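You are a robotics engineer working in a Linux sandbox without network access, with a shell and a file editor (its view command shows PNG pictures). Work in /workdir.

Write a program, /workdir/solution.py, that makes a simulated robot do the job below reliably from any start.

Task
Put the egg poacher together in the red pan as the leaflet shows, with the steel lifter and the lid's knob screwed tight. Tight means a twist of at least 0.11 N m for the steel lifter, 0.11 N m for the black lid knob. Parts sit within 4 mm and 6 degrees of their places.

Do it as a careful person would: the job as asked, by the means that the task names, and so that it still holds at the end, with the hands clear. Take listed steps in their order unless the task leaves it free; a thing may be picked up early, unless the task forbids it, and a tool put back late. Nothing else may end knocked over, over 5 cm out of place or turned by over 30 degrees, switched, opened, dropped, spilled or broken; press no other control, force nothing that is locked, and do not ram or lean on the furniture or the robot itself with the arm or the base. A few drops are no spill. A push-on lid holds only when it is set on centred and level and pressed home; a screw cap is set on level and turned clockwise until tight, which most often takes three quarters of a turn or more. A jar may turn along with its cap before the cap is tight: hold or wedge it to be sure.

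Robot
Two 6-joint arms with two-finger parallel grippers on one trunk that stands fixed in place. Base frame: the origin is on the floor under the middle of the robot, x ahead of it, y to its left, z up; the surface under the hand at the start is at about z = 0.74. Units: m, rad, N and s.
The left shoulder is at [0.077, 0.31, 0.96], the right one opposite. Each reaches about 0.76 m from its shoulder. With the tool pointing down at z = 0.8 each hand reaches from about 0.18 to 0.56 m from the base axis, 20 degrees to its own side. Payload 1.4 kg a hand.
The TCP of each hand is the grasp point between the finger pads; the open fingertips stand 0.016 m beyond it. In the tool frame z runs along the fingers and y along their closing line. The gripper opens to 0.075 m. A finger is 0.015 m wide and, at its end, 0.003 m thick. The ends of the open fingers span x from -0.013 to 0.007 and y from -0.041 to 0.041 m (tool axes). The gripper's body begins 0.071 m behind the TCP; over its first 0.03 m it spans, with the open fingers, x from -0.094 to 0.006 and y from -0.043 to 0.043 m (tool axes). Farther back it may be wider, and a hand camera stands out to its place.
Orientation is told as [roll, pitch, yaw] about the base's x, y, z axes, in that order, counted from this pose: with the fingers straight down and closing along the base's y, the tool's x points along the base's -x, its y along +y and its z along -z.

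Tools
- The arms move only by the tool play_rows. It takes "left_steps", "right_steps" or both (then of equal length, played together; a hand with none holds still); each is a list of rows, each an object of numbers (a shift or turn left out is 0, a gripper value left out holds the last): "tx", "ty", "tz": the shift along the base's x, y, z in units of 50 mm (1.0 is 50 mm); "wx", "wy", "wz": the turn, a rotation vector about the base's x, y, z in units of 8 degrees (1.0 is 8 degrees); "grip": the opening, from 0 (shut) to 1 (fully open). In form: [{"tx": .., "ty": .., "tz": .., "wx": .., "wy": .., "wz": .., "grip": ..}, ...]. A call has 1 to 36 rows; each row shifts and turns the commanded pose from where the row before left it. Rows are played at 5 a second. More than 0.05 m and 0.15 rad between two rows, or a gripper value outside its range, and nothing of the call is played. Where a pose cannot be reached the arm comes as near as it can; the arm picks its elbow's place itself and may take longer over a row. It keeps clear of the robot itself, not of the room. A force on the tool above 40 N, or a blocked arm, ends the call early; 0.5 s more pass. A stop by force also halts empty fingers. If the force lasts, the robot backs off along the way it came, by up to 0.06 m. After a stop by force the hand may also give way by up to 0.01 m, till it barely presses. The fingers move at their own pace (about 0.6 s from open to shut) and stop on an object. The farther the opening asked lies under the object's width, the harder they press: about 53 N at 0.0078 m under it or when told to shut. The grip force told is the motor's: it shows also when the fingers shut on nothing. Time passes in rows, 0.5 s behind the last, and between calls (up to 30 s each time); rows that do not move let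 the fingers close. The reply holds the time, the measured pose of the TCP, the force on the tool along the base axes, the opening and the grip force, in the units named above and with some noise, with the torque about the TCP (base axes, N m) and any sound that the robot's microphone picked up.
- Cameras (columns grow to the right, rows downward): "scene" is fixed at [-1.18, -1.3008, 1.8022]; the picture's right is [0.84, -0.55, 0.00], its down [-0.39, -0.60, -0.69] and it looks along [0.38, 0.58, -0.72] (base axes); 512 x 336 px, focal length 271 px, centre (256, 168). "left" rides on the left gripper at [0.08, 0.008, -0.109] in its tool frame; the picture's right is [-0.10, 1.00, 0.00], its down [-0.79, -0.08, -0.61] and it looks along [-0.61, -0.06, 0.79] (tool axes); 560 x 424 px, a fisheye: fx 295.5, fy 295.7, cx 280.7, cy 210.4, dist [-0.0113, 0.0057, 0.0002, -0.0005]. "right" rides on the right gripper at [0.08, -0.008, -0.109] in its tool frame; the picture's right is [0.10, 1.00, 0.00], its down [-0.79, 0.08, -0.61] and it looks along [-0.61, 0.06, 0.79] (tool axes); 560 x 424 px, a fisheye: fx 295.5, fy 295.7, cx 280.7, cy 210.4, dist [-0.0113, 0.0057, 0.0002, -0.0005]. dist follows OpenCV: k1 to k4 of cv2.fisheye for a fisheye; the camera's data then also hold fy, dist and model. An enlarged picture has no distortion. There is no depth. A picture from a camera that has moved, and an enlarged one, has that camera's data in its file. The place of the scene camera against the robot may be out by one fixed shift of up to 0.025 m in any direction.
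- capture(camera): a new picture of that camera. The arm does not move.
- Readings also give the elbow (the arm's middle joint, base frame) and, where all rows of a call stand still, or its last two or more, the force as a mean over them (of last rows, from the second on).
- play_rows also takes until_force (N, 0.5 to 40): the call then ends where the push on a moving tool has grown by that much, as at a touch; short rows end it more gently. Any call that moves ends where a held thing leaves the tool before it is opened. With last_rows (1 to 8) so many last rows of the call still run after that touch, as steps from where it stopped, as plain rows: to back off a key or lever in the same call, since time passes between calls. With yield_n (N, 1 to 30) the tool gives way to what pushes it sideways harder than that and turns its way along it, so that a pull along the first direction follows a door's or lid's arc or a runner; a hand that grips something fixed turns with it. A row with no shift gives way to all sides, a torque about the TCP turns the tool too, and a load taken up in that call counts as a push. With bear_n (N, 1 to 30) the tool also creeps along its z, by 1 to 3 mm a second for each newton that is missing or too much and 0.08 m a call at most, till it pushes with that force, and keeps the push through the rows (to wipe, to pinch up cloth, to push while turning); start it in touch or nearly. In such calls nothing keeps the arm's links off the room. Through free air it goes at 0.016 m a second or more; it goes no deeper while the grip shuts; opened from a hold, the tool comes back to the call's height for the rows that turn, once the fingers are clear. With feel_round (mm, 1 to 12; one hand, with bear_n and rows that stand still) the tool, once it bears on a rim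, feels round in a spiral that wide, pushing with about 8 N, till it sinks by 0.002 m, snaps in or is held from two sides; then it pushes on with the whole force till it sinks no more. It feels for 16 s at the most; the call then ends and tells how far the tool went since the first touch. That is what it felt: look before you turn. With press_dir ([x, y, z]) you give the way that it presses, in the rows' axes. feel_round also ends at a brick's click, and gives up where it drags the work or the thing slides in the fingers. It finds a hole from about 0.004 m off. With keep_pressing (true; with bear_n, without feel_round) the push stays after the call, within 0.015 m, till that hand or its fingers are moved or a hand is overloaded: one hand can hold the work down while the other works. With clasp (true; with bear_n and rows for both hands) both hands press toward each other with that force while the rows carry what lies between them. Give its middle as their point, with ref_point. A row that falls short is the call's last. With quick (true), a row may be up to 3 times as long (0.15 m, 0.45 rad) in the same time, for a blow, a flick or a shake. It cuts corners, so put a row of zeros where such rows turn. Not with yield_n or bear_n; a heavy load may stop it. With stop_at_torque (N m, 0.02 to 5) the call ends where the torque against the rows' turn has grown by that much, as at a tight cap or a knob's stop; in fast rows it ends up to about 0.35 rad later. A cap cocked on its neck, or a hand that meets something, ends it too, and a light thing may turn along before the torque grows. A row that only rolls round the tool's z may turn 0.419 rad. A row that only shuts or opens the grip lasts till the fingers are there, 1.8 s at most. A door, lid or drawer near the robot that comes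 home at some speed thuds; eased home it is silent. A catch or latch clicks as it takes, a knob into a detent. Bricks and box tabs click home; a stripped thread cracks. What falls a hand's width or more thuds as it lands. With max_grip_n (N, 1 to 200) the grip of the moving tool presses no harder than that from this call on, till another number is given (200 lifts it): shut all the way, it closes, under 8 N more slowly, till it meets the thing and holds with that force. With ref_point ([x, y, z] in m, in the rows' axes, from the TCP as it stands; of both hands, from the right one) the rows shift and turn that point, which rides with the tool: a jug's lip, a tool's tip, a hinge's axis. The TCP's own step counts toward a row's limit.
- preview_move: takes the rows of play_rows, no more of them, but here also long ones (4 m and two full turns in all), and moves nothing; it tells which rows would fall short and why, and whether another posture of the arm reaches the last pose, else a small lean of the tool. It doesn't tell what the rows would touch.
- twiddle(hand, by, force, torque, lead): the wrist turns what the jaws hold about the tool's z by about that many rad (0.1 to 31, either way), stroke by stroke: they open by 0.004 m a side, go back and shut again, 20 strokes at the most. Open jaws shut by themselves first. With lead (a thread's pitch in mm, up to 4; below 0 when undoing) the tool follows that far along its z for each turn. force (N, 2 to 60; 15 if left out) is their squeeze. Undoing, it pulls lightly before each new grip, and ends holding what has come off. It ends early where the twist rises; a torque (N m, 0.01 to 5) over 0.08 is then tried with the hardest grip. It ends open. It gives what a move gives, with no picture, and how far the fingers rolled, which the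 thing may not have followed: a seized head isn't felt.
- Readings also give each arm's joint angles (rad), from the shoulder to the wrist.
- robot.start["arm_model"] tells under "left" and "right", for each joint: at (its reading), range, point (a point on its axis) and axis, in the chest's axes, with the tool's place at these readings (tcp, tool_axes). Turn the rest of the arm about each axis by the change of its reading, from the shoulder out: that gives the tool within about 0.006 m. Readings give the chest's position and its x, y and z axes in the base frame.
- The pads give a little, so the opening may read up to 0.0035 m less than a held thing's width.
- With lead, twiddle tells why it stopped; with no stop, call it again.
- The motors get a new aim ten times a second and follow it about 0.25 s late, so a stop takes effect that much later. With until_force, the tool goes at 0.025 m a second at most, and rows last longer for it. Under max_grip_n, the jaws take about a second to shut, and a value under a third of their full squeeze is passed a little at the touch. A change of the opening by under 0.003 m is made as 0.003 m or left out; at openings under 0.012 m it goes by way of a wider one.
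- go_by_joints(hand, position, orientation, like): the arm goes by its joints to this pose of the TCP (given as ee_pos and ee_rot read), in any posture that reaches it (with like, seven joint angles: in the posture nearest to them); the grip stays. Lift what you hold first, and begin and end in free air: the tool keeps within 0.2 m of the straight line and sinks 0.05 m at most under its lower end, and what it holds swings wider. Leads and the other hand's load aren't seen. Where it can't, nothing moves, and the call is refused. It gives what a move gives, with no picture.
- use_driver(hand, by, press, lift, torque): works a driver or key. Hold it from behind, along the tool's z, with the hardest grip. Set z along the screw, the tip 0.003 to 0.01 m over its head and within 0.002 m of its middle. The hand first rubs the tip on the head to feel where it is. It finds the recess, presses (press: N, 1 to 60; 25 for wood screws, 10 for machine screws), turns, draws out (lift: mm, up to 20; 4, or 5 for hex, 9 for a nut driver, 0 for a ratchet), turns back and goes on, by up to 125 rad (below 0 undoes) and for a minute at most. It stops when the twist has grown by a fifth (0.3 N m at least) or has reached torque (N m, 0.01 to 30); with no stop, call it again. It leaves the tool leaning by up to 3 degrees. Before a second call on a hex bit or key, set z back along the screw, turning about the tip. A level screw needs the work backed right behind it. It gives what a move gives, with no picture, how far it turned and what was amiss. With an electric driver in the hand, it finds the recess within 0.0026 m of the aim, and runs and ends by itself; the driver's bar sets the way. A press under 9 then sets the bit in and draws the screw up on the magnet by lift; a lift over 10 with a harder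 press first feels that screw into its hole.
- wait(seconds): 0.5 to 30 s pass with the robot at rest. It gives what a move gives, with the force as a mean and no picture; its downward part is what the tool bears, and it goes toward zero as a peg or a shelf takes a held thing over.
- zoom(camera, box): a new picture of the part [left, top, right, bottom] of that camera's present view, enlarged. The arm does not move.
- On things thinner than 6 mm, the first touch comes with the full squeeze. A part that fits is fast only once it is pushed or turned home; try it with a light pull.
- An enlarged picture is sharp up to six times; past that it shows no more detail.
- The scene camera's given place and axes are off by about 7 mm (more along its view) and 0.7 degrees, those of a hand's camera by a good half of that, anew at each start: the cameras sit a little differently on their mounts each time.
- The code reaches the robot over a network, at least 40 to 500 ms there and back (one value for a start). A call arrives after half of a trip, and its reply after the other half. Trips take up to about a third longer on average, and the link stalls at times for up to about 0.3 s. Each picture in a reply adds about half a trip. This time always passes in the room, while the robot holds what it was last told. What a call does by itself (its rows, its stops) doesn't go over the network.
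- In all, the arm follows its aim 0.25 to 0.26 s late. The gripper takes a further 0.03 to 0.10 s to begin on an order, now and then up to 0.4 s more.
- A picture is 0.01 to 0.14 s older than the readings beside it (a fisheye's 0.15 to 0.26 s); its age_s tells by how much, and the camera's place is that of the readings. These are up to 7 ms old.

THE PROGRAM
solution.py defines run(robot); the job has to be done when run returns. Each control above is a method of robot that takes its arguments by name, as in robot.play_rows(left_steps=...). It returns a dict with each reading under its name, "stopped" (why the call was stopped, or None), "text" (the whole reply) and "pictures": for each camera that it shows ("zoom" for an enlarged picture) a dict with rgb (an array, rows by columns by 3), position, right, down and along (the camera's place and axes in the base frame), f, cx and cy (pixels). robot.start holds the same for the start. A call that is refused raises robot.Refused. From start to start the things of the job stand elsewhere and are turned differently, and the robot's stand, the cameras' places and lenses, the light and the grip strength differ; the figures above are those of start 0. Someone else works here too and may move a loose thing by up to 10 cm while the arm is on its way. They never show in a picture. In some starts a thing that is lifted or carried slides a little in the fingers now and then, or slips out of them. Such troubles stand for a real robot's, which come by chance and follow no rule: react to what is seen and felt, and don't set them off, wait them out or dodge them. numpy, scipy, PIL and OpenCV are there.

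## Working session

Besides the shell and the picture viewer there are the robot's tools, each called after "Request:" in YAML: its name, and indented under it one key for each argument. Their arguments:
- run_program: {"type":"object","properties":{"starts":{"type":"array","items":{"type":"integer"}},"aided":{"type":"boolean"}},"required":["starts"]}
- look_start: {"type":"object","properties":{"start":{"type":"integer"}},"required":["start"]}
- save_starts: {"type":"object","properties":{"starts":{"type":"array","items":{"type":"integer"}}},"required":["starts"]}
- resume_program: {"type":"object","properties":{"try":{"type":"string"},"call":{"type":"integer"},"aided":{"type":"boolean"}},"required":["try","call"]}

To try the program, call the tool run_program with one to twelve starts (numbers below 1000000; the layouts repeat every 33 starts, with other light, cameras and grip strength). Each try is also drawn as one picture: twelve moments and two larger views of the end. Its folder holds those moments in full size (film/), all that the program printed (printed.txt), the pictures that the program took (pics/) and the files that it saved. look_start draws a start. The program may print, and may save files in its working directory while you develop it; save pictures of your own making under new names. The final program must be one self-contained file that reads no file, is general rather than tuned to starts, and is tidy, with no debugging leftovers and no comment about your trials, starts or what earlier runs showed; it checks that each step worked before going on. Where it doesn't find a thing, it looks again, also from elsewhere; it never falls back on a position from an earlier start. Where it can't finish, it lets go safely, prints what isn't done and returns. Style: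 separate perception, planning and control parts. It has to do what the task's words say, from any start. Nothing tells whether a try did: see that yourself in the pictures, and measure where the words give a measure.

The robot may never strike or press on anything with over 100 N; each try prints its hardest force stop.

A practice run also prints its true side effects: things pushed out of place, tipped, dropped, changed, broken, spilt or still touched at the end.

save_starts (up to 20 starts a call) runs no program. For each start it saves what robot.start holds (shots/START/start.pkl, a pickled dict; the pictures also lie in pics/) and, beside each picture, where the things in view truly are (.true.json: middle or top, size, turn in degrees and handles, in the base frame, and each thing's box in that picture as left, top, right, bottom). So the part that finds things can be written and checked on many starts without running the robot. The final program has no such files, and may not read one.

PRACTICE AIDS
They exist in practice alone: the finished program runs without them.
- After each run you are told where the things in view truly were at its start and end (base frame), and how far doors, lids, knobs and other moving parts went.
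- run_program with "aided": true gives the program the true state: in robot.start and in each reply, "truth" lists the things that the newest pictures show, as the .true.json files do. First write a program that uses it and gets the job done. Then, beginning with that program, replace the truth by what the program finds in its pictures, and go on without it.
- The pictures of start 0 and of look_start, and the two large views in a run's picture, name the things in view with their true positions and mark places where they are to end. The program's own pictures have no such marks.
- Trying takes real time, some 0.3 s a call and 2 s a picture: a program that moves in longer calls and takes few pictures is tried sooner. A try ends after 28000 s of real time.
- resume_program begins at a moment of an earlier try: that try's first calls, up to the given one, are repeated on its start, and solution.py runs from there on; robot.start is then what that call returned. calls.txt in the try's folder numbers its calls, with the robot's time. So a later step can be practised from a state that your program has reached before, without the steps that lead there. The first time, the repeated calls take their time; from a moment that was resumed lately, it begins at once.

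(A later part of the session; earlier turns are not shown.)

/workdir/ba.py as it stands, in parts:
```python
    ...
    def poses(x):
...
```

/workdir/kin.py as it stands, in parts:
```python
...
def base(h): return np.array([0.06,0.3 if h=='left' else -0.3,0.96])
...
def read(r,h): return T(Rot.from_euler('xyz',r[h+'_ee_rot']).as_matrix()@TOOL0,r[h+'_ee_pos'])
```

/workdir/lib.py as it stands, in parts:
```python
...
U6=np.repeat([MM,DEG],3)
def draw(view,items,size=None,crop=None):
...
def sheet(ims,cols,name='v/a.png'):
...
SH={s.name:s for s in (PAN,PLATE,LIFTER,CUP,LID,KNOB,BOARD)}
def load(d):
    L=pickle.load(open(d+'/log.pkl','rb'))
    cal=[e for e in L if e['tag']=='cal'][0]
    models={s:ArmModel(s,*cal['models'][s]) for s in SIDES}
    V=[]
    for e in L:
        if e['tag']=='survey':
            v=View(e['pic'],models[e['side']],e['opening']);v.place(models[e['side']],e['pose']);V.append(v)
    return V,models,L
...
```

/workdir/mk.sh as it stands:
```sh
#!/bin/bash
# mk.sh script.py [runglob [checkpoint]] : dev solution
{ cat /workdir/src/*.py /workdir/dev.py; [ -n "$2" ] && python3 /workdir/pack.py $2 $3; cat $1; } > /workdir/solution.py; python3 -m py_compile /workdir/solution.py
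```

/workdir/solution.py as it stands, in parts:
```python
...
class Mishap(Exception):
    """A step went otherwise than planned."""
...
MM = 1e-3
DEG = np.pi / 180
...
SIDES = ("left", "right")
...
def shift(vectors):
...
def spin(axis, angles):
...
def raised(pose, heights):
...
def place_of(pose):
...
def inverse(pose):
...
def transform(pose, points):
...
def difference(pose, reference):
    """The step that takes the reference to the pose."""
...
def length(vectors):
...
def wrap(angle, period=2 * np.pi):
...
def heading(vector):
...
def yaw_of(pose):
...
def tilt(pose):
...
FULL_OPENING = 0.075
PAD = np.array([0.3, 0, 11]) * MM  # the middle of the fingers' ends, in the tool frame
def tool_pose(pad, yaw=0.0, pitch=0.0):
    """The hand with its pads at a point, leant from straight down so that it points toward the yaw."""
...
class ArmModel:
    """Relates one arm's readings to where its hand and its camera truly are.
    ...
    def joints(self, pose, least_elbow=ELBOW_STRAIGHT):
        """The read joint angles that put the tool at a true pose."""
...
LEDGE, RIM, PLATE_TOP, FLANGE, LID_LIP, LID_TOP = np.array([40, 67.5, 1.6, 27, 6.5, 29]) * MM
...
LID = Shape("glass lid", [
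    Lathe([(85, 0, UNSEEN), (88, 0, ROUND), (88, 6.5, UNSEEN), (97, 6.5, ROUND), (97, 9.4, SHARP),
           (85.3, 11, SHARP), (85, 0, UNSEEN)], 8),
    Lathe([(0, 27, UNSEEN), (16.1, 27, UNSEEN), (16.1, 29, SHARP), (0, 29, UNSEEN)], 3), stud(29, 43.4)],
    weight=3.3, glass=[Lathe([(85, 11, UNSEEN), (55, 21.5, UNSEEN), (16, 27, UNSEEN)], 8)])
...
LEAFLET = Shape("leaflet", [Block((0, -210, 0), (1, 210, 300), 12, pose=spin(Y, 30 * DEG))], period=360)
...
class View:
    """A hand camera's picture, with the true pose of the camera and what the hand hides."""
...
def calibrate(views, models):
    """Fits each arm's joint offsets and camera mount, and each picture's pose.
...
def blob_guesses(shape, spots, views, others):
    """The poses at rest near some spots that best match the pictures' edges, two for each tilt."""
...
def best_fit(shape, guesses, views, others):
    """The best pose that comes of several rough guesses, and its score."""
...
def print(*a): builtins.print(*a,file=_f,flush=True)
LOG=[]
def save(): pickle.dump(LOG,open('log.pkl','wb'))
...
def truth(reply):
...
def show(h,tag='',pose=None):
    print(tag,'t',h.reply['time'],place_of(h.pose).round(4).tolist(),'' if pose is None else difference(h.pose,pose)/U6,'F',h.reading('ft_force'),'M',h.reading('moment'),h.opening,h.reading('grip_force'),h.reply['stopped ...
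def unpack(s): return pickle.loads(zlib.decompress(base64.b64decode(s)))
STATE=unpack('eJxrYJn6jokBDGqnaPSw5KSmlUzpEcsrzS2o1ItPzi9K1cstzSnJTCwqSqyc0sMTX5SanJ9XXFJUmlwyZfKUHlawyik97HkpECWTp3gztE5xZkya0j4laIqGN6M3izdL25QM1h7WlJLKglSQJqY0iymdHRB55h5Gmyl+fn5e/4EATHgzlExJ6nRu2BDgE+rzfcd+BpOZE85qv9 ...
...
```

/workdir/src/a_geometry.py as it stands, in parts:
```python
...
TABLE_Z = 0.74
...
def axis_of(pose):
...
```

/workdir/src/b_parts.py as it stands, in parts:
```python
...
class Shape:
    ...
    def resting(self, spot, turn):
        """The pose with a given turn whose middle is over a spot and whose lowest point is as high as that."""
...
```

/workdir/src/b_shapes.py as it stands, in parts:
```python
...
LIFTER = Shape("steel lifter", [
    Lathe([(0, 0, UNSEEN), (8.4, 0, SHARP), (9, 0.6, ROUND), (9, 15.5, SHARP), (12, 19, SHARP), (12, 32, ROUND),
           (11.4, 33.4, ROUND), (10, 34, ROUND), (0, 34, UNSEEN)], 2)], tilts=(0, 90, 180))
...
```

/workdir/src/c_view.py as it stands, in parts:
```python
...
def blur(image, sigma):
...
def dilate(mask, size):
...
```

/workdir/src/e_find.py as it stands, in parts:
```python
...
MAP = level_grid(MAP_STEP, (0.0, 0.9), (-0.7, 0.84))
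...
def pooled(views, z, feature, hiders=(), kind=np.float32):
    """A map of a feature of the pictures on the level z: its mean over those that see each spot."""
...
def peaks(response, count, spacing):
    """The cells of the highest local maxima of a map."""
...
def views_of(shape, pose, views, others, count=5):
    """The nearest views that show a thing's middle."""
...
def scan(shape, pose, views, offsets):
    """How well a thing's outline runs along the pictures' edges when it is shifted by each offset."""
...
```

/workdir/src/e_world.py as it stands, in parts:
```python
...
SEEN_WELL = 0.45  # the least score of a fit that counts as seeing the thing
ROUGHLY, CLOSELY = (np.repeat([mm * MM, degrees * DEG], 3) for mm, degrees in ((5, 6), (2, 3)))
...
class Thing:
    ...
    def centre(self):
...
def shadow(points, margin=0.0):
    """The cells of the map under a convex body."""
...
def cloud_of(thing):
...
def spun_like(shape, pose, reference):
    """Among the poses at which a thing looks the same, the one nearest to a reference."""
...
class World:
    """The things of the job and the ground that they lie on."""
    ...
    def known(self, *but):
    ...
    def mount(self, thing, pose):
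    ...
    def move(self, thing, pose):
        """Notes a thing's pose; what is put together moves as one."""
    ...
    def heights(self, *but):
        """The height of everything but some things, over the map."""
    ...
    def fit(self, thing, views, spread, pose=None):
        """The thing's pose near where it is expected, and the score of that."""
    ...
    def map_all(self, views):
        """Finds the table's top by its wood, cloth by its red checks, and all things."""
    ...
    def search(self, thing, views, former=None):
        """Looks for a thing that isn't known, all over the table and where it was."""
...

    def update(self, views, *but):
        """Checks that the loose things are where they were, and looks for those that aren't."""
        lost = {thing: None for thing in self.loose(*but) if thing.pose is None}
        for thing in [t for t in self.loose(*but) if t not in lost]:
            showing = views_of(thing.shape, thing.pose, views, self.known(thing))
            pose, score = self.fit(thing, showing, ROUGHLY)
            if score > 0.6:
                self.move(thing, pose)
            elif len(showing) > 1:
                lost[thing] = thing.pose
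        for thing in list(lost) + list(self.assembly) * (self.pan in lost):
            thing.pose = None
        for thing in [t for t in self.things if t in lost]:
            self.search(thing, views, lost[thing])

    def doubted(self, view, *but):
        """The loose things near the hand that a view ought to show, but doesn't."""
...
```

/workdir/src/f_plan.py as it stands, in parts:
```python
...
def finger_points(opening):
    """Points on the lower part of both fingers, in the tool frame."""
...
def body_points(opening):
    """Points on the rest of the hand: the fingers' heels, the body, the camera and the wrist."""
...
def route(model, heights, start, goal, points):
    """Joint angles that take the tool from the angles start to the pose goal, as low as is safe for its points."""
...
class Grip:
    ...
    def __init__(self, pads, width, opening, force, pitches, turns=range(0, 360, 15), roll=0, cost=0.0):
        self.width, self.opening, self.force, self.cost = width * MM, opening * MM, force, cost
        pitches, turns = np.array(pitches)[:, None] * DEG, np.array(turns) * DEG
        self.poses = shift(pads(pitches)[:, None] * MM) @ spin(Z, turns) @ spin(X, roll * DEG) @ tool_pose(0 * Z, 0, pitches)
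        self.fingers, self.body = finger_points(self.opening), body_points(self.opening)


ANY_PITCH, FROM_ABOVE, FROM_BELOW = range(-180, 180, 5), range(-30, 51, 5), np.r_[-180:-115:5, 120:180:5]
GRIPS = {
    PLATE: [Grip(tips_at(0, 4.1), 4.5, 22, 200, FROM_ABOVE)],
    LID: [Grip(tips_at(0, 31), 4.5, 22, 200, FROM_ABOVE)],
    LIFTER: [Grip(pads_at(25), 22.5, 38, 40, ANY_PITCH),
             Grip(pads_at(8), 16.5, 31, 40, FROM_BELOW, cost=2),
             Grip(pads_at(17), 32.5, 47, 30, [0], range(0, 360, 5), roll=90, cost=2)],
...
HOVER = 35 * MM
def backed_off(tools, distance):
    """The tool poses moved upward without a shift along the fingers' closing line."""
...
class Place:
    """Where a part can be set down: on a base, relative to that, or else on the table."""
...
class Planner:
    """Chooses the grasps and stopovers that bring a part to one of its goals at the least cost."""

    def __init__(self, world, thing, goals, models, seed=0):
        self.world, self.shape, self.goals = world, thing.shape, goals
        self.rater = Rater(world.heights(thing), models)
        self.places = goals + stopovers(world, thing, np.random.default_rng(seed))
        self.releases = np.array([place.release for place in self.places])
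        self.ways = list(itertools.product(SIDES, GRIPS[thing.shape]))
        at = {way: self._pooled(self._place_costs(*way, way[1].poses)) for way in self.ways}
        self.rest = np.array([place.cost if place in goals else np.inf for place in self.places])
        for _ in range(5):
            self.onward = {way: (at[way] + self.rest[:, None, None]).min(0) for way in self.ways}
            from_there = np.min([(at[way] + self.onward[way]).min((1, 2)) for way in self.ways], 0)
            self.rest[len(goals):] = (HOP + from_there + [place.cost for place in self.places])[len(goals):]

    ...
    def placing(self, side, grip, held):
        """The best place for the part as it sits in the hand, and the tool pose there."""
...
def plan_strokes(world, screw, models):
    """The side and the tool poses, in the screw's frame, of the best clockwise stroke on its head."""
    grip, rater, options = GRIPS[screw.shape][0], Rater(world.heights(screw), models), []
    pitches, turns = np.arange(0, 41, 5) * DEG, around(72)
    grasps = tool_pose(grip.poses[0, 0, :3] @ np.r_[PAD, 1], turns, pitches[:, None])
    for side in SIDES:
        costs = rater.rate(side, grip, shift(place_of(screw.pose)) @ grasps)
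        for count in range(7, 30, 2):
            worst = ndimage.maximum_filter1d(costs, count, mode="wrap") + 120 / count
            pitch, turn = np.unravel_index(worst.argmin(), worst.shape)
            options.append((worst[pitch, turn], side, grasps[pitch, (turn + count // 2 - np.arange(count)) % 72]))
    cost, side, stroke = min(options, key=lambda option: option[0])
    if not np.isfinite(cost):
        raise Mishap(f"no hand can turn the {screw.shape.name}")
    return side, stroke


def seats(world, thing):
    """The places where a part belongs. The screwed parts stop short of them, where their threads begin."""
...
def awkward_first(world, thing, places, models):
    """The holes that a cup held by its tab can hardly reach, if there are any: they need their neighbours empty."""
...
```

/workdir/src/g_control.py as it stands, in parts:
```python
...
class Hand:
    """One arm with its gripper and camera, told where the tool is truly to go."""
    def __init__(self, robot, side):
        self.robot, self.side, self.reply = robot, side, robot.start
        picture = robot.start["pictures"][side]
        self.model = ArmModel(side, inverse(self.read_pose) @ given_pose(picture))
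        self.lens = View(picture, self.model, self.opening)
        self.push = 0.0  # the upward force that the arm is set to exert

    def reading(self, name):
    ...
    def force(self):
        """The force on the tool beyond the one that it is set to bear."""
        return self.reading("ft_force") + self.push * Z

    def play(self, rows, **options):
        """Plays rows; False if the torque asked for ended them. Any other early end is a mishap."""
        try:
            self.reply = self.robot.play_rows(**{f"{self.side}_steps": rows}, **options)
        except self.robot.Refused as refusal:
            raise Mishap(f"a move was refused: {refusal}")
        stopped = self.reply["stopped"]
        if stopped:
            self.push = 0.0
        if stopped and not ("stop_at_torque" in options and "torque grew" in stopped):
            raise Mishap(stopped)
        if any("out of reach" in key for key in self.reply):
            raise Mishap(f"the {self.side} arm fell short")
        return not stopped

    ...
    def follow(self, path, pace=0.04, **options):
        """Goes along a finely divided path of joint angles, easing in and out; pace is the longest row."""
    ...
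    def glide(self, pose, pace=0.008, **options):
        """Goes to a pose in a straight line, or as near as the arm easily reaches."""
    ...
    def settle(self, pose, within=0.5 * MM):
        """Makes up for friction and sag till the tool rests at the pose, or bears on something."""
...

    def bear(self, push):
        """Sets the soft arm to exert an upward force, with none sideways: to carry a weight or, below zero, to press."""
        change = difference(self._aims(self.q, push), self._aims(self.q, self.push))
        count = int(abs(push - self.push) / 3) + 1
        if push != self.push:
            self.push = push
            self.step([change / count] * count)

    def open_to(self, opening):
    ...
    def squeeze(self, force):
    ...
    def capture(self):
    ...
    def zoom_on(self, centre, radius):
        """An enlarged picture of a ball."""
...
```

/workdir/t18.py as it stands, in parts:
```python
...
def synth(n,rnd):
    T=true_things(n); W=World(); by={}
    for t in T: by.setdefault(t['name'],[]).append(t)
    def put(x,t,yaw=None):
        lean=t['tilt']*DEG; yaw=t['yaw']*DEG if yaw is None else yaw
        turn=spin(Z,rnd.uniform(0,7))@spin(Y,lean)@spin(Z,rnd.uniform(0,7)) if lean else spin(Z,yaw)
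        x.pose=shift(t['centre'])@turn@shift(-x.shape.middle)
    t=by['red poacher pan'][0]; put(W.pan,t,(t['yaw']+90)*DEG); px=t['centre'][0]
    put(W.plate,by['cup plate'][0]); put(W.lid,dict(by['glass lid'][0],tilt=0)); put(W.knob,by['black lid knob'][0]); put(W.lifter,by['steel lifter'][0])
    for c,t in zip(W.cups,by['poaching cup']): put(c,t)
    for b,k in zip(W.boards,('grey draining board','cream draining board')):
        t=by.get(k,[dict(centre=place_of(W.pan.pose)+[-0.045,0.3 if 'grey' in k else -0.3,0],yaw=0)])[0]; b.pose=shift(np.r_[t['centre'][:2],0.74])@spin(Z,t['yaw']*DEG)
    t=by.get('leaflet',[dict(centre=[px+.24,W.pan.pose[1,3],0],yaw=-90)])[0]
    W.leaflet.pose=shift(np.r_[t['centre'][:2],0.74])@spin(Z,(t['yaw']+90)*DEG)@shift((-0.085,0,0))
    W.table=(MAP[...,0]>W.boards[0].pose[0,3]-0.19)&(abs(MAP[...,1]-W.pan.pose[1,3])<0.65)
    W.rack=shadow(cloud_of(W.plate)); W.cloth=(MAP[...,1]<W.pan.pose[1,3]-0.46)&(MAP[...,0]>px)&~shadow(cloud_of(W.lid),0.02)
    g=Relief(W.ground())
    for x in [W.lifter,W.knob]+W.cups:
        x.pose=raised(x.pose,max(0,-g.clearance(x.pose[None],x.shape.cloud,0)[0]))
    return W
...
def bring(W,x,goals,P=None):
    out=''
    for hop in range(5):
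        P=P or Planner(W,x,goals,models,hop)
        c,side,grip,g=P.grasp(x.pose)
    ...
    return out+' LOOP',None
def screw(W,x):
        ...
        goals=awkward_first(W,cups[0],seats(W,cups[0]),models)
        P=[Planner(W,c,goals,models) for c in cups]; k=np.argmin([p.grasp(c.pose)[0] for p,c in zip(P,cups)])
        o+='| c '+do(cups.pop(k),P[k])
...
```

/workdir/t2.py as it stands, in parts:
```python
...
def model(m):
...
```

```bash
cd /workdir; cat > src/h_job.py <<'E'


# ======================================================================================
# The job
# ======================================================================================

# Poses of the left hand, mirrored for the right: the pads' place, and yaw and pitch in degrees.
PARKED = (0.28, 0.44, 0.99, 10, 10)
VIEWPOINTS = ((0.36, 0.5, 0.97, 20, 10), (0.555, 0.42, 0.91, 15, 30), (0.525, 0.1, 0.91, -25, 25),
              (0.36, 0.1, 0.97, -100, 10), (0.36, 0.1, 0.97, -30, 10), (0.36, 0.1, 0.97, 40, 10),
              (0.35, 0.2, 0.91, 70, 25), (0.35, 0.2, 0.91, 70, -20), (0.355, 0.2, 0.89, 0, 30), (0.25, 0.28, 0.99, 0, -5))
MISHAPS_ALLOWED = 8  # in one step
PRESS = 10  # N, keeps the plate or the lid from turning along with its screw
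TWIST = 0.2  # N m


def mirrored(side, x, y, z, yaw, pitch):
    sign = 1 if side == "left" else -1
    return tool_pose((x, sign * y, z), sign * yaw * DEG, pitch * DEG)


@dataclass
class Load:
    hand: Hand
    grip: Grip
    thing: Thing
    held: np.ndarray  # the thing's pose in the tool frame


class Job:
    def __init__(self, robot):
        self.hands = {side: Hand(robot, side) for side in SIDES}
        self.world, self.load, self.active = World(), None, None
        self.random = np.random.default_rng(0)

    @property
    def models(self):
        return {side: hand.model for side, hand in self.hands.items()}

    # ---- Moving and looking ----------------------------------------------------------

    def travel(self, hand, pose, opening=None):
        """Takes a hand to a pose over everything; the other hand makes room first."""
        if self.active not in (None, hand):
            self.park()
        self.active, carried = hand, [self.load.thing] if self.load and self.load.hand is hand else []
        points = [finger_points(hand.opening), finger_points(FULL_OPENING), body_points(FULL_OPENING)]
        points += [transform(self.load.held, thing.shape.sparse) for thing in carried]
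        path = route(hand.model, self.world.heights(*carried), hand.q, pose, np.vstack(points))
        hand.follow(path, pace=0.025 if carried else 0.04, opening=opening, rest=2)
        for thing in carried:
            thing.pose = hand.pose @ self.load.held

    def park(self):
        if self.active:
            self.travel(self.active, mirrored(self.active.side, *PARKED))
            self.active = None

    def survey(self, varied):
        """Pictures of the table from all round, by the hands that are free."""
        views = []
        for side, hand in reversed(self.hands.items()):
            if not (self.load and self.load.hand is hand):
                for viewpoint in VIEWPOINTS:
                    change = varied * self.random.uniform((0, -0.03, 0, -20, 0), (0.02, 0.03, 0.02, 20, 5))
                    self.travel(hand, mirrored(side, *viewpoint + change), FULL_OPENING)
                    views.append(hand.capture())
        self.park()
        return views

    def get_bearings(self):
        """Calibrates both arms and finds everything on the table."""
        views = []
        for attempt in range(3):
            views += self.survey(varied=attempt > 0)
            models, misfit = calibrate(views, self.models)
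            if misfit < 2 * MM:
                for side, hand in self.hands.items():
                    hand.model = models[side]
                return self.world.map_all(views)
        raise Mishap("the cameras could not be calibrated")

    def measure(self, hand, thing, spread=CLOSELY, view=None):
        """The thing's pose in an enlarged picture."""
        view = view or hand.zoom_on(thing.centre, thing.shape.radius + 3 * spread[0])
        pose, score = self.world.fit(thing, [view], spread)
        if score < SEEN_WELL:
            raise Mishap(f"the {thing.shape.name} isn't where it was expected")
        return pose

    def check_surroundings(self, hand, *but):
        """Makes sure that nothing near the hand has been moved; returns the picture taken for that."""
        view = hand.capture()
        for thing in self.world.doubted(view, *but):
            self.measure(hand, thing, ROUGHLY)
        return view

    def find_again(self, hand, thing):
        """Finds how a part lies from a first close look."""
        wide = self.check_surroundings(hand, thing)
        close = hand.zoom_on(thing.centre, thing.shape.radius + 20 * MM)
        if self.world.refind(thing, wide, close) < SEEN_WELL:
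            raise Mishap(f"the {thing.shape.name} isn't where it was seen")

    # ---- Picking up and setting down -------------------------------------------------

    def pick_up(self, thing, planner):
        hand = None
        for _ in range(3):
            cost, side, grip, grasp = planner.grasp(thing.pose)
            if not np.isfinite(cost):
                raise Mishap(f"there is no way to take the {thing.shape.name}")
            if hand is self.hands[side]:
                break
            hand = self.hands[side]
            self.travel(hand, raised(thing.pose @ grasp, 0.1), FULL_OPENING)
            self.find_again(hand, thing)
        self.travel(hand, backed_off(thing.pose @ grasp, HOVER), grip.opening)
        thing.pose = self.measure(hand, thing)
        tool = thing.pose @ grasp
        hand.approach([backed_off(tool, distance) for distance in (HOVER, 14 * MM, 1 * MM)])
        hand.squeeze(grip.force)
        if not grip.holds(hand.opening):
            raise Mishap(f"the fingers missed the {thing.shape.name}")
        self.load = Load(hand, grip, thing, inverse(hand.pose) @ thing.pose)
        hand.bear(thing.shape.weight)
        hand.glide(backed_off(tool, HOVER), rest=2)
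        self.measure_load()

    def measure_load(self):
        """Finds how the part sits between the fingers."""
        hand, thing = self.load.hand, self.load.thing
        if not self.load.grip.holds(hand.opening):
            raise Mishap(f"the {thing.shape.name} has slipped")
        thing.pose = hand.pose @ self.load.held
        thing.pose = self.measure(hand, thing, np.repeat([3 * MM, 7 * DEG], 3))
        self.load.held = inverse(hand.pose) @ thing.pose

    def aim(self, place, tool):
        """The tool pose near a planned one that brings the part, as it is held now, to a place."""
        hand, thing = self.load.hand, self.load.thing
        self.measure_load()
        if place.base:
            self.world.move(place.base, self.measure(hand, place.base, ROUGHLY))
        return spun_like(thing.shape, place.release, tool @ self.load.held) @ inverse(self.load.held)

    def set_down(self, planner):
        """Sets the load down at the best place, and returns that."""
        hand, grip, thing = self.load.hand, self.load.grip, self.load.thing
        place, tool = planner.placing(hand.side, grip, self.load.held)
        self.travel(hand, raised(tool, place.hover + 10 * MM))
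        self.check_surroundings(hand, thing)
        for offset in np.array([(0, 0), (0, 0), (1, 0), (-1, 0), (0, 1), (0, -1)]) * 1.3 * MM:
            hand.glide(raised(tool, place.hover), rest=2)
            tool = self.aim(place, tool)
            target = shift(spin(Z, heading(tool[:3, 0]))[:3, :2] @ offset) @ tool
            hand.approach(raised(target, np.linspace(place.hover, 2 * MM, 3)), within=0.35 * MM)
            if place.fall or hand.touch_down(target) < (3.5 if place.base else 8) * MM:
                break
            hand.bear(thing.shape.weight)
        else:
            raise Mishap(f"the {thing.shape.name} doesn't go into its place")
        thing.pose = spun_like(thing.shape, place.pose, hand.pose @ self.load.held)
        self.load = None
        hand.open_to(grip.opening)
        hand.glide(backed_off(hand.pose, HOVER), rest=2)
        return place

    def misfit(self, hand, thing, place):
        """The step from a place on a base to where the part is seen."""
        view = hand.zoom_on(place.base.centre, place.base.shape.radius)
        self.world.move(place.base, self.measure(hand, place.base, view=view))
        thing.pose = self.measure(hand, thing, view=view if thing.shape.radius > 0.05 else None)
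        return difference(thing.pose, spun_like(thing.shape, place.pose, thing.pose))

    def put_in(self, thing, goals):
        """Brings a part to one of its goals, if need be by stopovers, and checks that it sits there."""
        for _ in range(6):
            planner = Planner(self.world, thing, goals, self.models, self.random)
            if not self.load:
                self.pick_up(thing, planner)
            hand, place = self.load.hand, self.set_down(planner)
            if place in goals:
                miss = self.misfit(hand, thing, place)
                if length(miss[:3]) < (5 if thing.shape is LID else 3.5) * MM and length(miss[3:]) < 5 * DEG:
                    return self.world.mount(thing, place.pose)
        raise Mishap(f"the {thing.shape.name} doesn't come to sit in its place")

    # ---- Screwing --------------------------------------------------------------------

    def grip_head(self, hand, screw, path):
        """Turns the open fingers round a screw's head along a path of grasps, and shuts them on it."""
        grip, tools = GRIPS[screw.shape][0], shift(place_of(screw.pose)) @ path
        hand.follow(np.r_[[hand.q], hand.model.joints(tools)])
        hand.settle(tools[-1], within=0.8 * MM)
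        hand.squeeze(200)
        if not grip.holds(hand.opening):
            raise Mishap(f"the fingers missed the {screw.shape.name}")

    def follow_screw(self, hand, screw):
        pose = self.measure(hand, screw)
        self.world.mount(screw, raised(screw.pose, pose[2, 3] - screw.pose[2, 3]))
        self.world.move(screw, shift(place_of(pose) - place_of(screw.pose)) @ screw.pose)

    def tighten(self, screw, base, seat):
        """Turns a screw in, stroke by stroke, till a fresh grip can't turn it any farther."""
        side, stroke = plan_strokes(self.world, screw, self.models)
        hand, opening, reached = self.hands[side], GRIPS[screw.shape][0].opening, len(stroke) // 2
        self.travel(hand, raised(shift(place_of(screw.pose)) @ stroke[reached], HOVER), opening)
        self.world.move(base, self.measure(hand, base, ROUGHLY))
        self.follow_screw(hand, screw)
        hand.approach(raised(shift(place_of(screw.pose)) @ stroke[reached], np.array([HOVER, 14 * MM, 1 * MM])))
        for count in range(1, int(9 * 72 / len(stroke)) + 2):
            self.grip_head(hand, screw, stroke[reached::-1])
            start = hand.pose
            hand.bear(-PRESS)
            free = hand.follow(hand.model.joints(shift(place_of(screw.pose)) @ stroke), rest=2, stop_at_torque=TWIST)
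            turned = -wrap(yaw_of(hand.pose) - yaw_of(start) + np.pi / 2) + np.pi / 2
            hand.bear(0.0)
            hand.open_to(opening)
            reached = int(np.clip(round(turned / (5 * DEG)), 0, len(stroke) - 1))
            if not free and turned < 20 * DEG:
                break
            if count % 3 == 0:
                self.follow_screw(hand, screw)
        else:
            raise Mishap(f"the {screw.shape.name} doesn't come tight")
        hand.glide(raised(hand.pose, HOVER), rest=2)
        miss = self.misfit(hand, screw, Place(shift(seat * Z), base=base))
        self.world.mount(screw, raised(base.pose, seat))
        if miss[2] > 2 * MM:
            raise Mishap(f"the {screw.shape.name} sticks before it is home")

    # ---- The steps -------------------------------------------------------------------

    def recover(self):
        """After a mishap: gets the hand clear, and looks over the table anew."""
        hand = self.active
        if hand:
            hand.step([], rest=2)
            if self.load and not self.load.grip.holds(hand.opening):
                self.load = None
            if not (self.load and self.load.hand is hand):
                hand.bear(0.0)
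                hand.open_to(hand.opening + 14 * MM * (hand.reading("grip_force") > 3))
            hand.glide(backed_off(hand.pose, 0.05))
        self.park()
        self.world.update(self.survey(varied=True), *[self.load.thing] if self.load else [])

    def persist(self, step):
        for attempt in range(MISHAPS_ALLOWED + 1):
            try:
                if attempt:
                    self.recover()
                return step()
            except Mishap as mishap:
                print(f"{mishap}; looking again")
        raise Mishap("there were too many mishaps")

    def require(self, *things):
        for thing in things:
            if thing.pose is None:
                raise Mishap(f"the {thing.shape.name} isn't to be seen")

    def fit_part(self, thing):
        self.require(self.world.pan, thing)
        self.put_in(thing, seats(self.world, thing))

    def fit_cup(self):
        """Puts in the cup that is easiest to bring to a free hole."""
        world = self.world
        cups = [self.load.thing] if self.load else [cup for cup in world.cups if cup not in world.assembly]
        self.require(world.pan, *cups)
        goals = awkward_first(world, cups[0], seats(world, cups[0]), self.models)
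        cup = min(cups, key=lambda c: Planner(world, c, goals, self.models, self.random).grasp(c.pose)[0])
        self.put_in(cup, goals)

    def steps(self):
        world = self.world
        return [("put the cup plate into the pan", lambda: self.fit_part(world.plate)),
                ("set the steel lifter on its stud", lambda: self.fit_part(world.lifter)),
                ("screw the steel lifter tight", lambda: self.tighten(world.lifter, world.plate, PLATE_TOP)),
                *[(f"put in cup {number}", self.fit_cup) for number in range(1, 5)],
                ("put the lid on", lambda: self.fit_part(world.lid)),
                ("set the knob on its stud", lambda: self.fit_part(world.knob)),
                ("screw the knob tight", lambda: self.tighten(world.knob, world.lid, LID_TOP))]


def run(robot):
    job = Job(robot)
    to_do = job.steps()
    try:
        job.get_bearings()
        while to_do:
            job.persist(to_do[0][1])
            to_do.pop(0)
        job.park()
        print("The egg poacher is put together.")
    except Mishap as mishap:
        print(f"Stopped, as {mishap}. Still to do: {'; '.join(name for name, _ in to_do)}.")
E
python3 - <<'E'
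def sub(f,a,b):
    s=open(f).read(); assert s.count(a)==1,(f,a,s.count(a)); open(f,'w').write(s.replace(a,b))
g='src/g_control.py'
sub(g,'''    def bear(self, push):''','''    def approach(self, poses, within=0.5 * MM):
        """Goes from pose to pose, and comes to rest exactly at each."""
        for pose in poses:
            self.glide(pose)
            self.settle(pose, within)

    def touch_down(self, pose):
        """Lowers what is held to a pose and leaves its weight there; returns how far above the pose it rests."""
        self.glide(pose, pace=0.003)
        self.bear(-1.5)
        height = self.pose[2, 3] - pose[2, 3]
        self.bear(0.0)
        return height

    def bear(self, push):''')
g='src/f_plan.py'
sub(g,'''        self.fingers, self.body = finger_points(self.opening), body_points(self.opening)
''','''        self.fingers, self.body = finger_points(self.opening), body_points(self.opening)

    def holds(self, opening):
        return abs(opening - self.width) < 2.5 * MM + 0.12 * self.width
''')
sub(g,"models, seed=0):","models, random):")
sub(g,"np.random.default_rng(seed))","random)")
sub(g,"grip.poses[0, 0, :3] @ np.r_[PAD, 1]","place_of(grip.poses[0, 0] @ shift(PAD))")
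g='src/e_world.py'
sub(g,'''    def update(self, views''','''    def refind(self, thing, wide, close):
        """Finds how a part lies that is about where it was thought, from a wide and an enlarged picture."""
        shape, others, guesses = thing.shape, self.known(thing), [thing.pose]
        if len(shape.tilts) > 1 and self.fit(thing, [close], ROUGHLY)[1] < 0.75:
            guesses += blob_guesses(shape, [np.r_[thing.centre[:2], cloud_of(thing)[:, 2].min() - 5 * MM]], [wide], others)
        pose, score = best_fit(shape, guesses, [close], others)
        if score >= SEEN_WELL:
            thing.pose = pose
        return score

    def update(self, views''')
s=open('t18.py').read()
s=s.replace("Planner(W,x,goals,models,hop)","Planner(W,x,goals,models,np.random.default_rng(hop))").replace("Planner(W,c,goals,models)","Planner(W,c,goals,models,np.random.default_rng(0))")
open('t18.py','w').write(s)
E
cat > e/full.py <<'E'
CALLS=[0]; LAST={}; JOB=[None]
class Proxy:
    def __init__(s,r): s._r=r
    def __getattr__(s,k):
        a=getattr(s._r,k)
        if k not in ('play_rows','capture','zoom','wait'): return a
        def f(**kw):
            CALLS[0]+=1; r=a(**kw)
            if 'time' in r: LAST['t']=r['time']
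            if r.get('truth') and k!='play_rows': LAST['truth']=truth(r)
            if r.get('stopped') and 'torque grew' not in r['stopped']: print('   STOPPED',r['stopped'][:200])
            x=[l for l in r.get('text','').split('\n') if re.search('sound|heard|thud|click|crack|out of reach',l)]
            if x: print('   TEXT',str(x)[:250])
            return r
        return f
import re
NAMES={'pan':'red poacher pan','cup':'poaching cup','lid knob':'black lid knob'}
def true_of(thing,pose):
    c=thing.shape.centre(pose); xs=LAST.get('truth',{}).get(NAMES.get(thing.shape.name,thing.shape.name),[])
    if not xs: return ''
    x=min(xs,key=lambda x:length(c-x['centre']))
    return 'true %s y%.0f t%.0f err %s'%(x['centre'],x['yaw'],x['tilt'],((c-x['centre'])/MM).round(1))
def brief(t): return 'None' if t.pose is None else '%s y%.0f t%.0f'%(t.centre.round(3).tolist(),yaw_of(t.pose)/DEG,tilt(t.pose)/DEG)
def keep(view,tag,items=(),**k):
    p=dict(view.picture); p['rgb']=cv2.imencode('.jpg',p['rgb'],[1,97,cv2.IMWRITE_JPEG_SAMPLING_FACTOR,cv2.IMWRITE_JPEG_SAMPLING_FACTOR_444])[1]
    LOG.append(dict(tag=tag,pic=p,side=view.side,opening=view.opening,pose=view.pose,items=list(items),**k)); return len(LOG)-1
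def snap(W): return [t.pose for t in W.things]
def wrapm(cls,name,after=None,before=None):
    f=getattr(cls,name)
    def g(s,*a,**k):
        if before: before(s,*a,**k)
        r=f(s,*a,**k)
        if after: after(s,r,*a,**k)
        return r
    setattr(cls,name,g)
def T(): return '[%d %.0fs]'%(CALLS[0],LAST.get('t',0))
def _fit(W,r,thing,views,spread,pose=None):
    if len(views)!=1: print('    refit',thing.shape.name,len(views),round(r[1],2)); return
    if views[0].lens is not None: print('    watch',thing.shape.name,round(r[1],2)); return
    n=keep(views[0],'fit '+thing.shape.name,[(thing.shape.name,r[0])],world=snap(W),thing=W.things.index(thing))
    print('    #%d fit'%n,thing.shape.name,'s%.2f'%r[1],'moved',(difference(r[0],thing.pose)/U6).round(1),'y%.1f t%.1f'%(yaw_of(r[0])/DEG,tilt(r[0])/DEG),true_of(thing,r[0]))
wrapm(World,'fit',_fit)
def _refind(W,r,thing,wide,close):
    keep(wide,'wide',[(t.shape.name,t.pose) for t in W.known() if t.shape is not LEAFLET],world=snap(W)); n=keep(close,'refind',[(thing.shape.name,thing.pose)],world=snap(W),thing=W.things.index(thing))
    print('    #%d refind'%n,thing.shape.name,'s%.2f'%r,brief(thing),true_of(thing,thing.pose))
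wrapm(World,'refind',_refind)
wrapm(World,'search',lambda W,r,t,*a:print('  search',t.shape.name,'s%.2f'%r,brief(t)))
def _views(W,views,*a):
    n=len(LOG)
    for v in views: keep(v,'survey' if not any(e['tag']=='mapped' for e in LOG) else 'resurvey',group=n)
    LOG.append(dict(tag='cal',models={s:(m.given_mount,m.errors) for s,m in JOB[0].models.items()})); LOG.append(dict(tag='mapped',world=snap(W))); save()
wrapm(World,'map_all',before=_views); wrapm(World,'update',before=_views)
def ginfo(shape,grip,g): return 'grip%d pitch %.0f'%(GRIPS[shape].index(grip),np.arctan2(-g[2,0],-g[2,2])/DEG)
wrapm(Planner,'placing',lambda P,r,side,grip,held:print('  placing','goal' if r[0] in P.goals else 'stop','fall'*(r[0].fall>0),place_of(r[0].pose).round(3).tolist(),'tilt %.0f'%(tilt(r[0].pose)/DEG),'q',P.rater.models[side].joints(r[1])))
wrapm(Job,'pick_up',lambda J,r,t,P:print('  picked',J.load.hand.side,ginfo(t.shape,J.load.grip,inverse(J.load.held)),'w',J.load.hand.opening,'F',J.load.hand.reading('ft_force'),'q',J.load.hand.q),lambda J,t,P:print(T(),'PICK',t.shape.name,brief(t),'cost %.1f'%P.grasp(t.pose)[0]))
wrapm(Hand,'approach',lambda h,r,poses,**k:print('    approached',(difference(h.pose,poses[-1])/U6).round(1),'F',h.force.round(1)))
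wrapm(Hand,'touch_down',lambda h,r,p:print('    down %.1f'%(r/MM),(difference(h.pose,p)/U6).round(1),'F',h.force.round(1)))
wrapm(Job,'misfit',lambda J,r,h,t,p:print('  MISFIT',t.shape.name,(r/U6).round(1)))
def _follow(h,r,path,**k):
    if 'stop_at_torque' in k: print('    stroke',r,'yaw %.0f -> %.0f'%(yaw_of(h.model.tool(path[0]))/DEG,yaw_of(h.pose)/DEG),'F',h.reading('ft_force'),'Mz',h.reading('moment')[2],'w',h.opening)
wrapm(Hand,'follow',_follow)
def state(J):
    W=J.world; i=W.things.index
    return dict(models={s:(m.given_mount,m.errors) for s,m in J.models.items()},poses=snap(W),asm={i(t):p for t,p in W.assembly.items()},maps=[np.packbits(m) for m in (W.table,W.cloth,W.rack)],active=J.active and J.active.side,lens={s:{k:v for k,v in h.lens.picture.items() if k!='rgb'} for s,h in J.hands.items()})
def run(robot):
    robot=Proxy(robot); first=0
    if 'STATE' in globals():
        S=STATE; first=S['step']; CALLS[0]=S['call']
        for s in SIDES: robot.start.setdefault('pictures',{})[s]=dict(S['lens'][s],rgb=np.zeros((424,560,3),np.uint8))
    J=JOB[0]=Job(robot); W=J.world
    try:
        if 'STATE' in globals():
            for s,h in J.hands.items(): h.model=ArmModel(s,*S['models'][s])
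            for t,p in zip(W.things,S['poses']): t.pose=p
            W.assembly={W.things[k]:p for k,p in S['asm'].items()}; J.active=J.hands.get(S['active'])
            W.table,W.cloth,W.rack=(np.unpackbits(m)[:W.table.size].reshape(W.table.shape)>0 for m in S['maps'])
            LOG.append(dict(tag='cal',models=S['models'])); LOG.append(dict(tag='mapped',world=snap(W)))
        else: J.get_bearings()
        for k,(name,step) in list(enumerate(J.steps()))[first:globals().get('UNTIL',99)]:
            LOG.append(dict(tag='state',state=dict(state(J),step=k,call=CALLS[0]))); print(T(),'STEP',k,name,'cpu %.0f'%time.process_time()); save()
            J.persist(step)
        J.park(); print(T(),'DONE cpu %.0f'%time.process_time())
    except Mishap as m: print(T(),'GAVE UP',m)
    except Exception: print(traceback.format_exc())
    save()
E
cat > pack.py <<'E'
import pickle,zlib,base64,sys,glob
d=glob.glob('runs/'+sys.argv[1])[0]
L=pickle.load(open(d+'/log.pkl','rb')); S=[e['state'] for e in L if e['tag']=='state' and e['state']['step']==int(sys.argv[2])][0]
print('STATE=unpack(%r)'%base64.b64encode(zlib.compress(pickle.dumps(S))).decode()); print(d,'call',S['call'],file=sys.stderr)
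E
python3 - <<'E'
s=open('sh.py').read()
s=s.replace("v=View(e['pic'],","v=View(dec(e['pic']),")
open('sh.py','w').write(s)
s=open('lib.py').read()
s=s.replace("def load(d):","def dec(p): return dict(p,rgb=cv2.imdecode(p['rgb'],1)) if p['rgb'].ndim<3 else p\ndef load(d):").replace("v=View(e['pic'],","v=View(dec(e['pic']),")
open('lib.py','w').write(s)
E
sed -i 's/^MISHAPS_ALLOWED = 8/MISHAPS_ALLOWED = 2/' src/h_job.py; ./mk.sh e/full.py; python3 -m pyflakes solution.py 2>&1 | head
```

```text
python3.13: No module named pyflakes
```

Request:
run_program:
  starts: [0,1]
  aided: true

```text
start 0: the program ran to its end; ended at 105 s after 48 calls; force stops 0; side effects: none; picture: runs/026_start0/film.png
truly, at the start (base frame, m): red poacher pan middle [0.484, 0.09, 0.774], turned -90.0 degrees; cup plate middle [0.485, 0.445, 0.767], turned -88.0 degrees; poaching cup middle [0.33, 0.277, 0.773], turned 139.0 degrees; poaching cup middle [0.282, 0.173, 0.763], turned 163.0 degrees; poaching cup middle [0.267, -0.24, 0.767], turned 77.0 degrees; poaching cup middle [0.26, -0.07, 0.763], turned 46.0 degrees; glass lid middle [0.485, -0.251, 0.773], turned -90.0 degrees; steel lifter middle [0.433, 0.306, 0.762], turned 102.0 degrees; black lid knob middle [0.514, -0.095, 0.767], turned 46.0 degrees; cream draining board middle [0.439, -0.205, 0.745], turned -90.0 degrees; grey draining board middle [0.44, 0.395, 0.749], turned -88.0 degrees
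truly, at the end (base frame, m): red poacher pan middle [0.484, 0.09, 0.774], turned -90.0 degrees; cup plate middle [0.485, 0.445, 0.767], turned -88.0 degrees; poaching cup middle [0.33, 0.277, 0.773], turned 139.0 degrees; poaching cup middle [0.267, -0.24, 0.767], turned 77.0 degrees; poaching cup middle [0.26, -0.07, 0.763], turned 46.0 degrees; glass lid middle [0.485, -0.251, 0.773], turned -90.0 degrees; steel lifter middle [0.433, 0.306, 0.762], turned 102.0 degrees; black lid knob middle [0.514, -0.095, 0.767], turned 46.0 degrees; grey draining board middle [0.44, 0.395, 0.749], turned -88.0 degrees; cream draining board middle [0.439, -0.205, 0.745], turned -90.0 degrees; leaflet middle [0.739, 0.111, 0.873], turned -95.0 degrees; napkin middle [0.627, -0.47, 0.763], its own corners [[0.633, -0.485, 0.741], [0.69, -0.551, 0.745], [0.702, -0.479, 0.771], [0.507, -0.383, 0.743]], 23% lying open

start 1: the program ran to its end; ended at 123 s after 48 calls; force stops 0; side effects: none; picture: runs/026_start1/film.png
truly, at the start (base frame, m): red poacher pan middle [0.534, 0.09, 0.774], turned -90.0 degrees; cup plate middle [0.515, 0.417, 0.767], turned -85.0 degrees; poaching cup middle [0.538, 0.263, 0.773], turned -88.0 degrees; poaching cup middle [0.36, 0.286, 0.773], turned 102.0 degrees; poaching cup middle [0.333, -0.075, 0.773], turned -5.0 degrees; poaching cup middle [0.479, -0.072, 0.773], turned 168.0 degrees; glass lid middle [0.537, -0.24, 0.773], turned -87.0 degrees; steel lifter middle [0.381, 0.087, 0.752], turned -75.0 degrees; black lid knob middle [0.605, -0.067, 0.767], turned 160.0 degrees; cream draining board middle [0.488, -0.196, 0.745], turned -87.0 degrees; grey draining board middle [0.471, 0.365, 0.749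], turned -85.0 degrees
truly, at the end (base frame, m): red poacher pan middle [0.534, 0.09, 0.774], turned -90.0 degrees; cup plate middle [0.515, 0.417, 0.767], turned -85.0 degrees; poaching cup middle [0.538, 0.263, 0.773], turned -88.0 degrees; poaching cup middle [0.36, 0.286, 0.773], turned 102.0 degrees; poaching cup middle [0.333, -0.075, 0.773], turned -5.0 degrees; poaching cup middle [0.479, -0.072, 0.773], turned 168.0 degrees; glass lid middle [0.537, -0.24, 0.773], turned -87.0 degrees; steel lifter middle [0.381, 0.087, 0.752], turned -75.0 degrees; black lid knob middle [0.605, -0.067, 0.767], turned 160.0 degrees; grey draining board middle [0.471, 0.365, 0.749], turned -85.0 degrees; cream draining board middle [0.488, -0.196, 0.745], turned -87.0 degrees; leaflet middle [0.776, 0.09, 0.873], turned -88.0 degrees
```

```bash
cd /workdir; cat runs/026_start0/log.txt | cut -c1-200; tail -5 runs/026_start1/log.txt
```

```text
  search pan s0.77 [0.483, 0.085, 0.775] y-1 t0
  search leaflet s0.92 [0.715, 0.103, 0.875] y-5 t0
  search board s0.85 [0.433, -0.21, 0.744] y-1 t0
  search board s0.85 [0.442, 0.39, 0.745] y2 t0
  search cup plate s0.83 [0.489, 0.439, 0.766] y1 t1
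  search glass lid s0.63 [0.478, -0.257, 0.772] y0 t0
  search cup s0.86 [0.331, 0.274, 0.772] y139 t0
  search cup s0.82 [0.282, 0.17, 0.763] y162 t1
  search cup s0.76 [0.256, -0.072, 0.763] y44 t0
  search cup s0.76 [0.261, -0.242, 0.767] y76 t17
  search lid knob s0.86 [0.509, -0.101, 0.767] y0 t0
  search steel lifter s0.38 [0.582, -0.378, 0.749] y-178 t80
[42 68s] STEP 0 put the cup plate into the pan cpu 49
[42 68s] PICK cup plate [0.489, 0.439, 0.766] y1 t1 cost 0.3
    #24 refind cup plate s0.87 [0.49, 0.44, 0.767] y1 t1 true [0.485, 0.445, 0.767] y-88 t0 err [ 5.3 -5.4  0.4]
    #25 fit cup plate s0.83 moved [ 0.2  0.3  0.1 -0.   0.  -0. ] y1.4 t0.6 true [0.485, 0.445, 0.767] y-88 t0 err [ 5.4 -5.1  0.5]
Traceback (most recent call last):
  File "solution.py", line 1893, in run
    J.persist(step)
    ~~~~~~~~~^^^^^^
  File "solution.py", line 1748, in persist
    return step()
  File "solution.py", line 1773, in <lambda>
    return [("put the cup plate into the pan", lambda: self.fit_part(world.plate)),
                                                       ~~~~~~~~~~~~~^^^^^^^^^^^^^
  File "solution.py", line 1760, in fit_part
    self.put_in(thing, seats(self.world, thing))
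    ~~~~~~~~~~~^^^^^^^^^^^^^^^^^^^^^^^^^^^^^^^^^
  File "solution.py", line 1674, in put_in
    self.pick_up(thing, planner)
    ~~~~~~~~~~~~^^^^^^^^^^^^^^^^
  File "solution.py", line 1844, in g
    r=f(s,*a,**k)
  File "solution.py", line 1614, in pick_up
    hand.approach([backed_off(tool, distance) for distance in (HOVER, 14 * MM, 1 * MM)])
    ~~~~~~~~~~~~~^^^^^^^^^^^^^^^^^^^^^^^^^^^^^^^^^^^^^^^^^^^^^^^^^^^^^^^^^^^^^^^^^^^^^^^
  File "solution.py", line 1844, in g
    r=f(s,*a,**k)
  File "solution.py", line 1458, in approach
    self.glide(pose)
    ~~~~~~~~~~^^^^^^
  File "solution.py", line 1444, in glide
    self.follow(np.r_[[self.q], self.model.joints(line[1:], 0.55)], pace, **options)
    ~~~~~~~~~~~^^^^^^^^^^^^^^^^^^^^^^^^^^^^^^^^^^^^^^^^^^^^^^^^^^^^^^^^^^^^^^^^^^^^^
  File "solution.py", line 1845, in g
    if after: after(s,r,*a,**k)
              ~~~~~^^^^^^^^^^^^
TypeError: _follow() takes 3 positional arguments but 4 were given

  File "solution.py", line 1845, in g
    if after: after(s,r,*a,**k)
              ~~~~~^^^^^^^^^^^^
TypeError: _follow() takes 3 positional arguments but 4 were given
```

```bash
cd /workdir; sed -i 's/def _follow(h,r,path,\*\*k)/def _follow(h,r,path,*a,**k)/' e/full.py; cat >> lib.py <<'E'
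def world_at(L,step=0):
    S=[e['state'] for e in L if e['tag']=='state' and e['state']['step']==step][0]; W=World()
    for t,p in zip(W.things,S['poses']): t.pose=p
    W.assembly={W.things[k]:p for k,p in S['asm'].items()}
    W.table,W.cloth,W.rack=(np.unpackbits(m)[:W.table.size].reshape(W.table.shape)>0 for m in S['maps'])
    return W
E
cat > t21.py <<'E'
from lib import *
V,models,L=load('runs/026_start0'); W=world_at(L); x=W.lifter; x.pose=None
G=W.guesses(x,V)
for g in G:
    vs=views_of(LIFTER,g,V,W.known()); p,s=fit(LIFTER,g,vs,np.repeat([5*MM,12*DEG],3),W.known(),(8*MM,4*MM)); p2,s2=fit(LIFTER,p,vs,np.repeat([5*MM,12*DEG],3),W.known(),(4*MM,2*MM))
    print(LIFTER.centre(g).round(3),round(tilt(g)/DEG),axis_of(g),'scan %.2f'%scan(LIFTER,g,vs,np.zeros((1,3)))[0],len(vs),round(s,2),round(s2,2),LIFTER.centre(p2).round(3))
r=blur(pooled(V,TABLE_Z+0.019,busyness,W.known()),4)*(dilate(W.table,15)&~W.cloth)
for t in W.known(): r*=~shadow(cloud_of(t))
pk=peaks(r,10,0.04); print(MAP[tuple(pk.T)][:,:2].T,r[tuple(pk.T)]*100)
c=np.array([0.4355,0.302,0.762]); g=LIFTER.resting(c-[0,0,0.012],spin(Z,1.7)@spin(Y,np.pi/2))
vs=views_of(LIFTER,g,V,W.known(),12)
sheet([draw(v,[],260,(c,0.04)) for v in vs],6)
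E
python3 t21.py
```

```text
[0.23 0.15 0.76] 0 [0. 0. 1.] scan 0.17 5 0.27 0.27 [0.23 0.15 0.76]
[0.44 0.3  0.76] 0 [0. 0. 1.] scan 0.14 5 0.32 0.34 [0.44 0.3  0.77]
[0.22 0.42 0.76] 90 [-0. -1.  0.] scan 0.17 4 0.26 0.27 [0.22 0.42 0.77]
[ 0.58 -0.38  0.75] 90 [-1.  0.  0.] scan 0.16 5 0.38 0.39 [ 0.58 -0.38  0.75]
[0.22 0.15 0.76] 180 [ 0.  0. -1.] scan 0.14 5 0.27 0.27 [0.22 0.15 0.76]
[0.44 0.3  0.76] 180 [ 0.  0. -1.] scan 0.13 5 0.3 0.31 [0.44 0.3  0.76]
[[ 0.44  0.23  0.56  0.23  0.68  0.5   0.31  0.23  0.24  0.28]
 [ 0.29  0.4  -0.36  0.14 -0.52 -0.37  0.23  0.29  0.76 -0.11]] [33.31 22.68 20.3  19.96 19.01 17.31 14.47 12.38 11.32 10.96]
```

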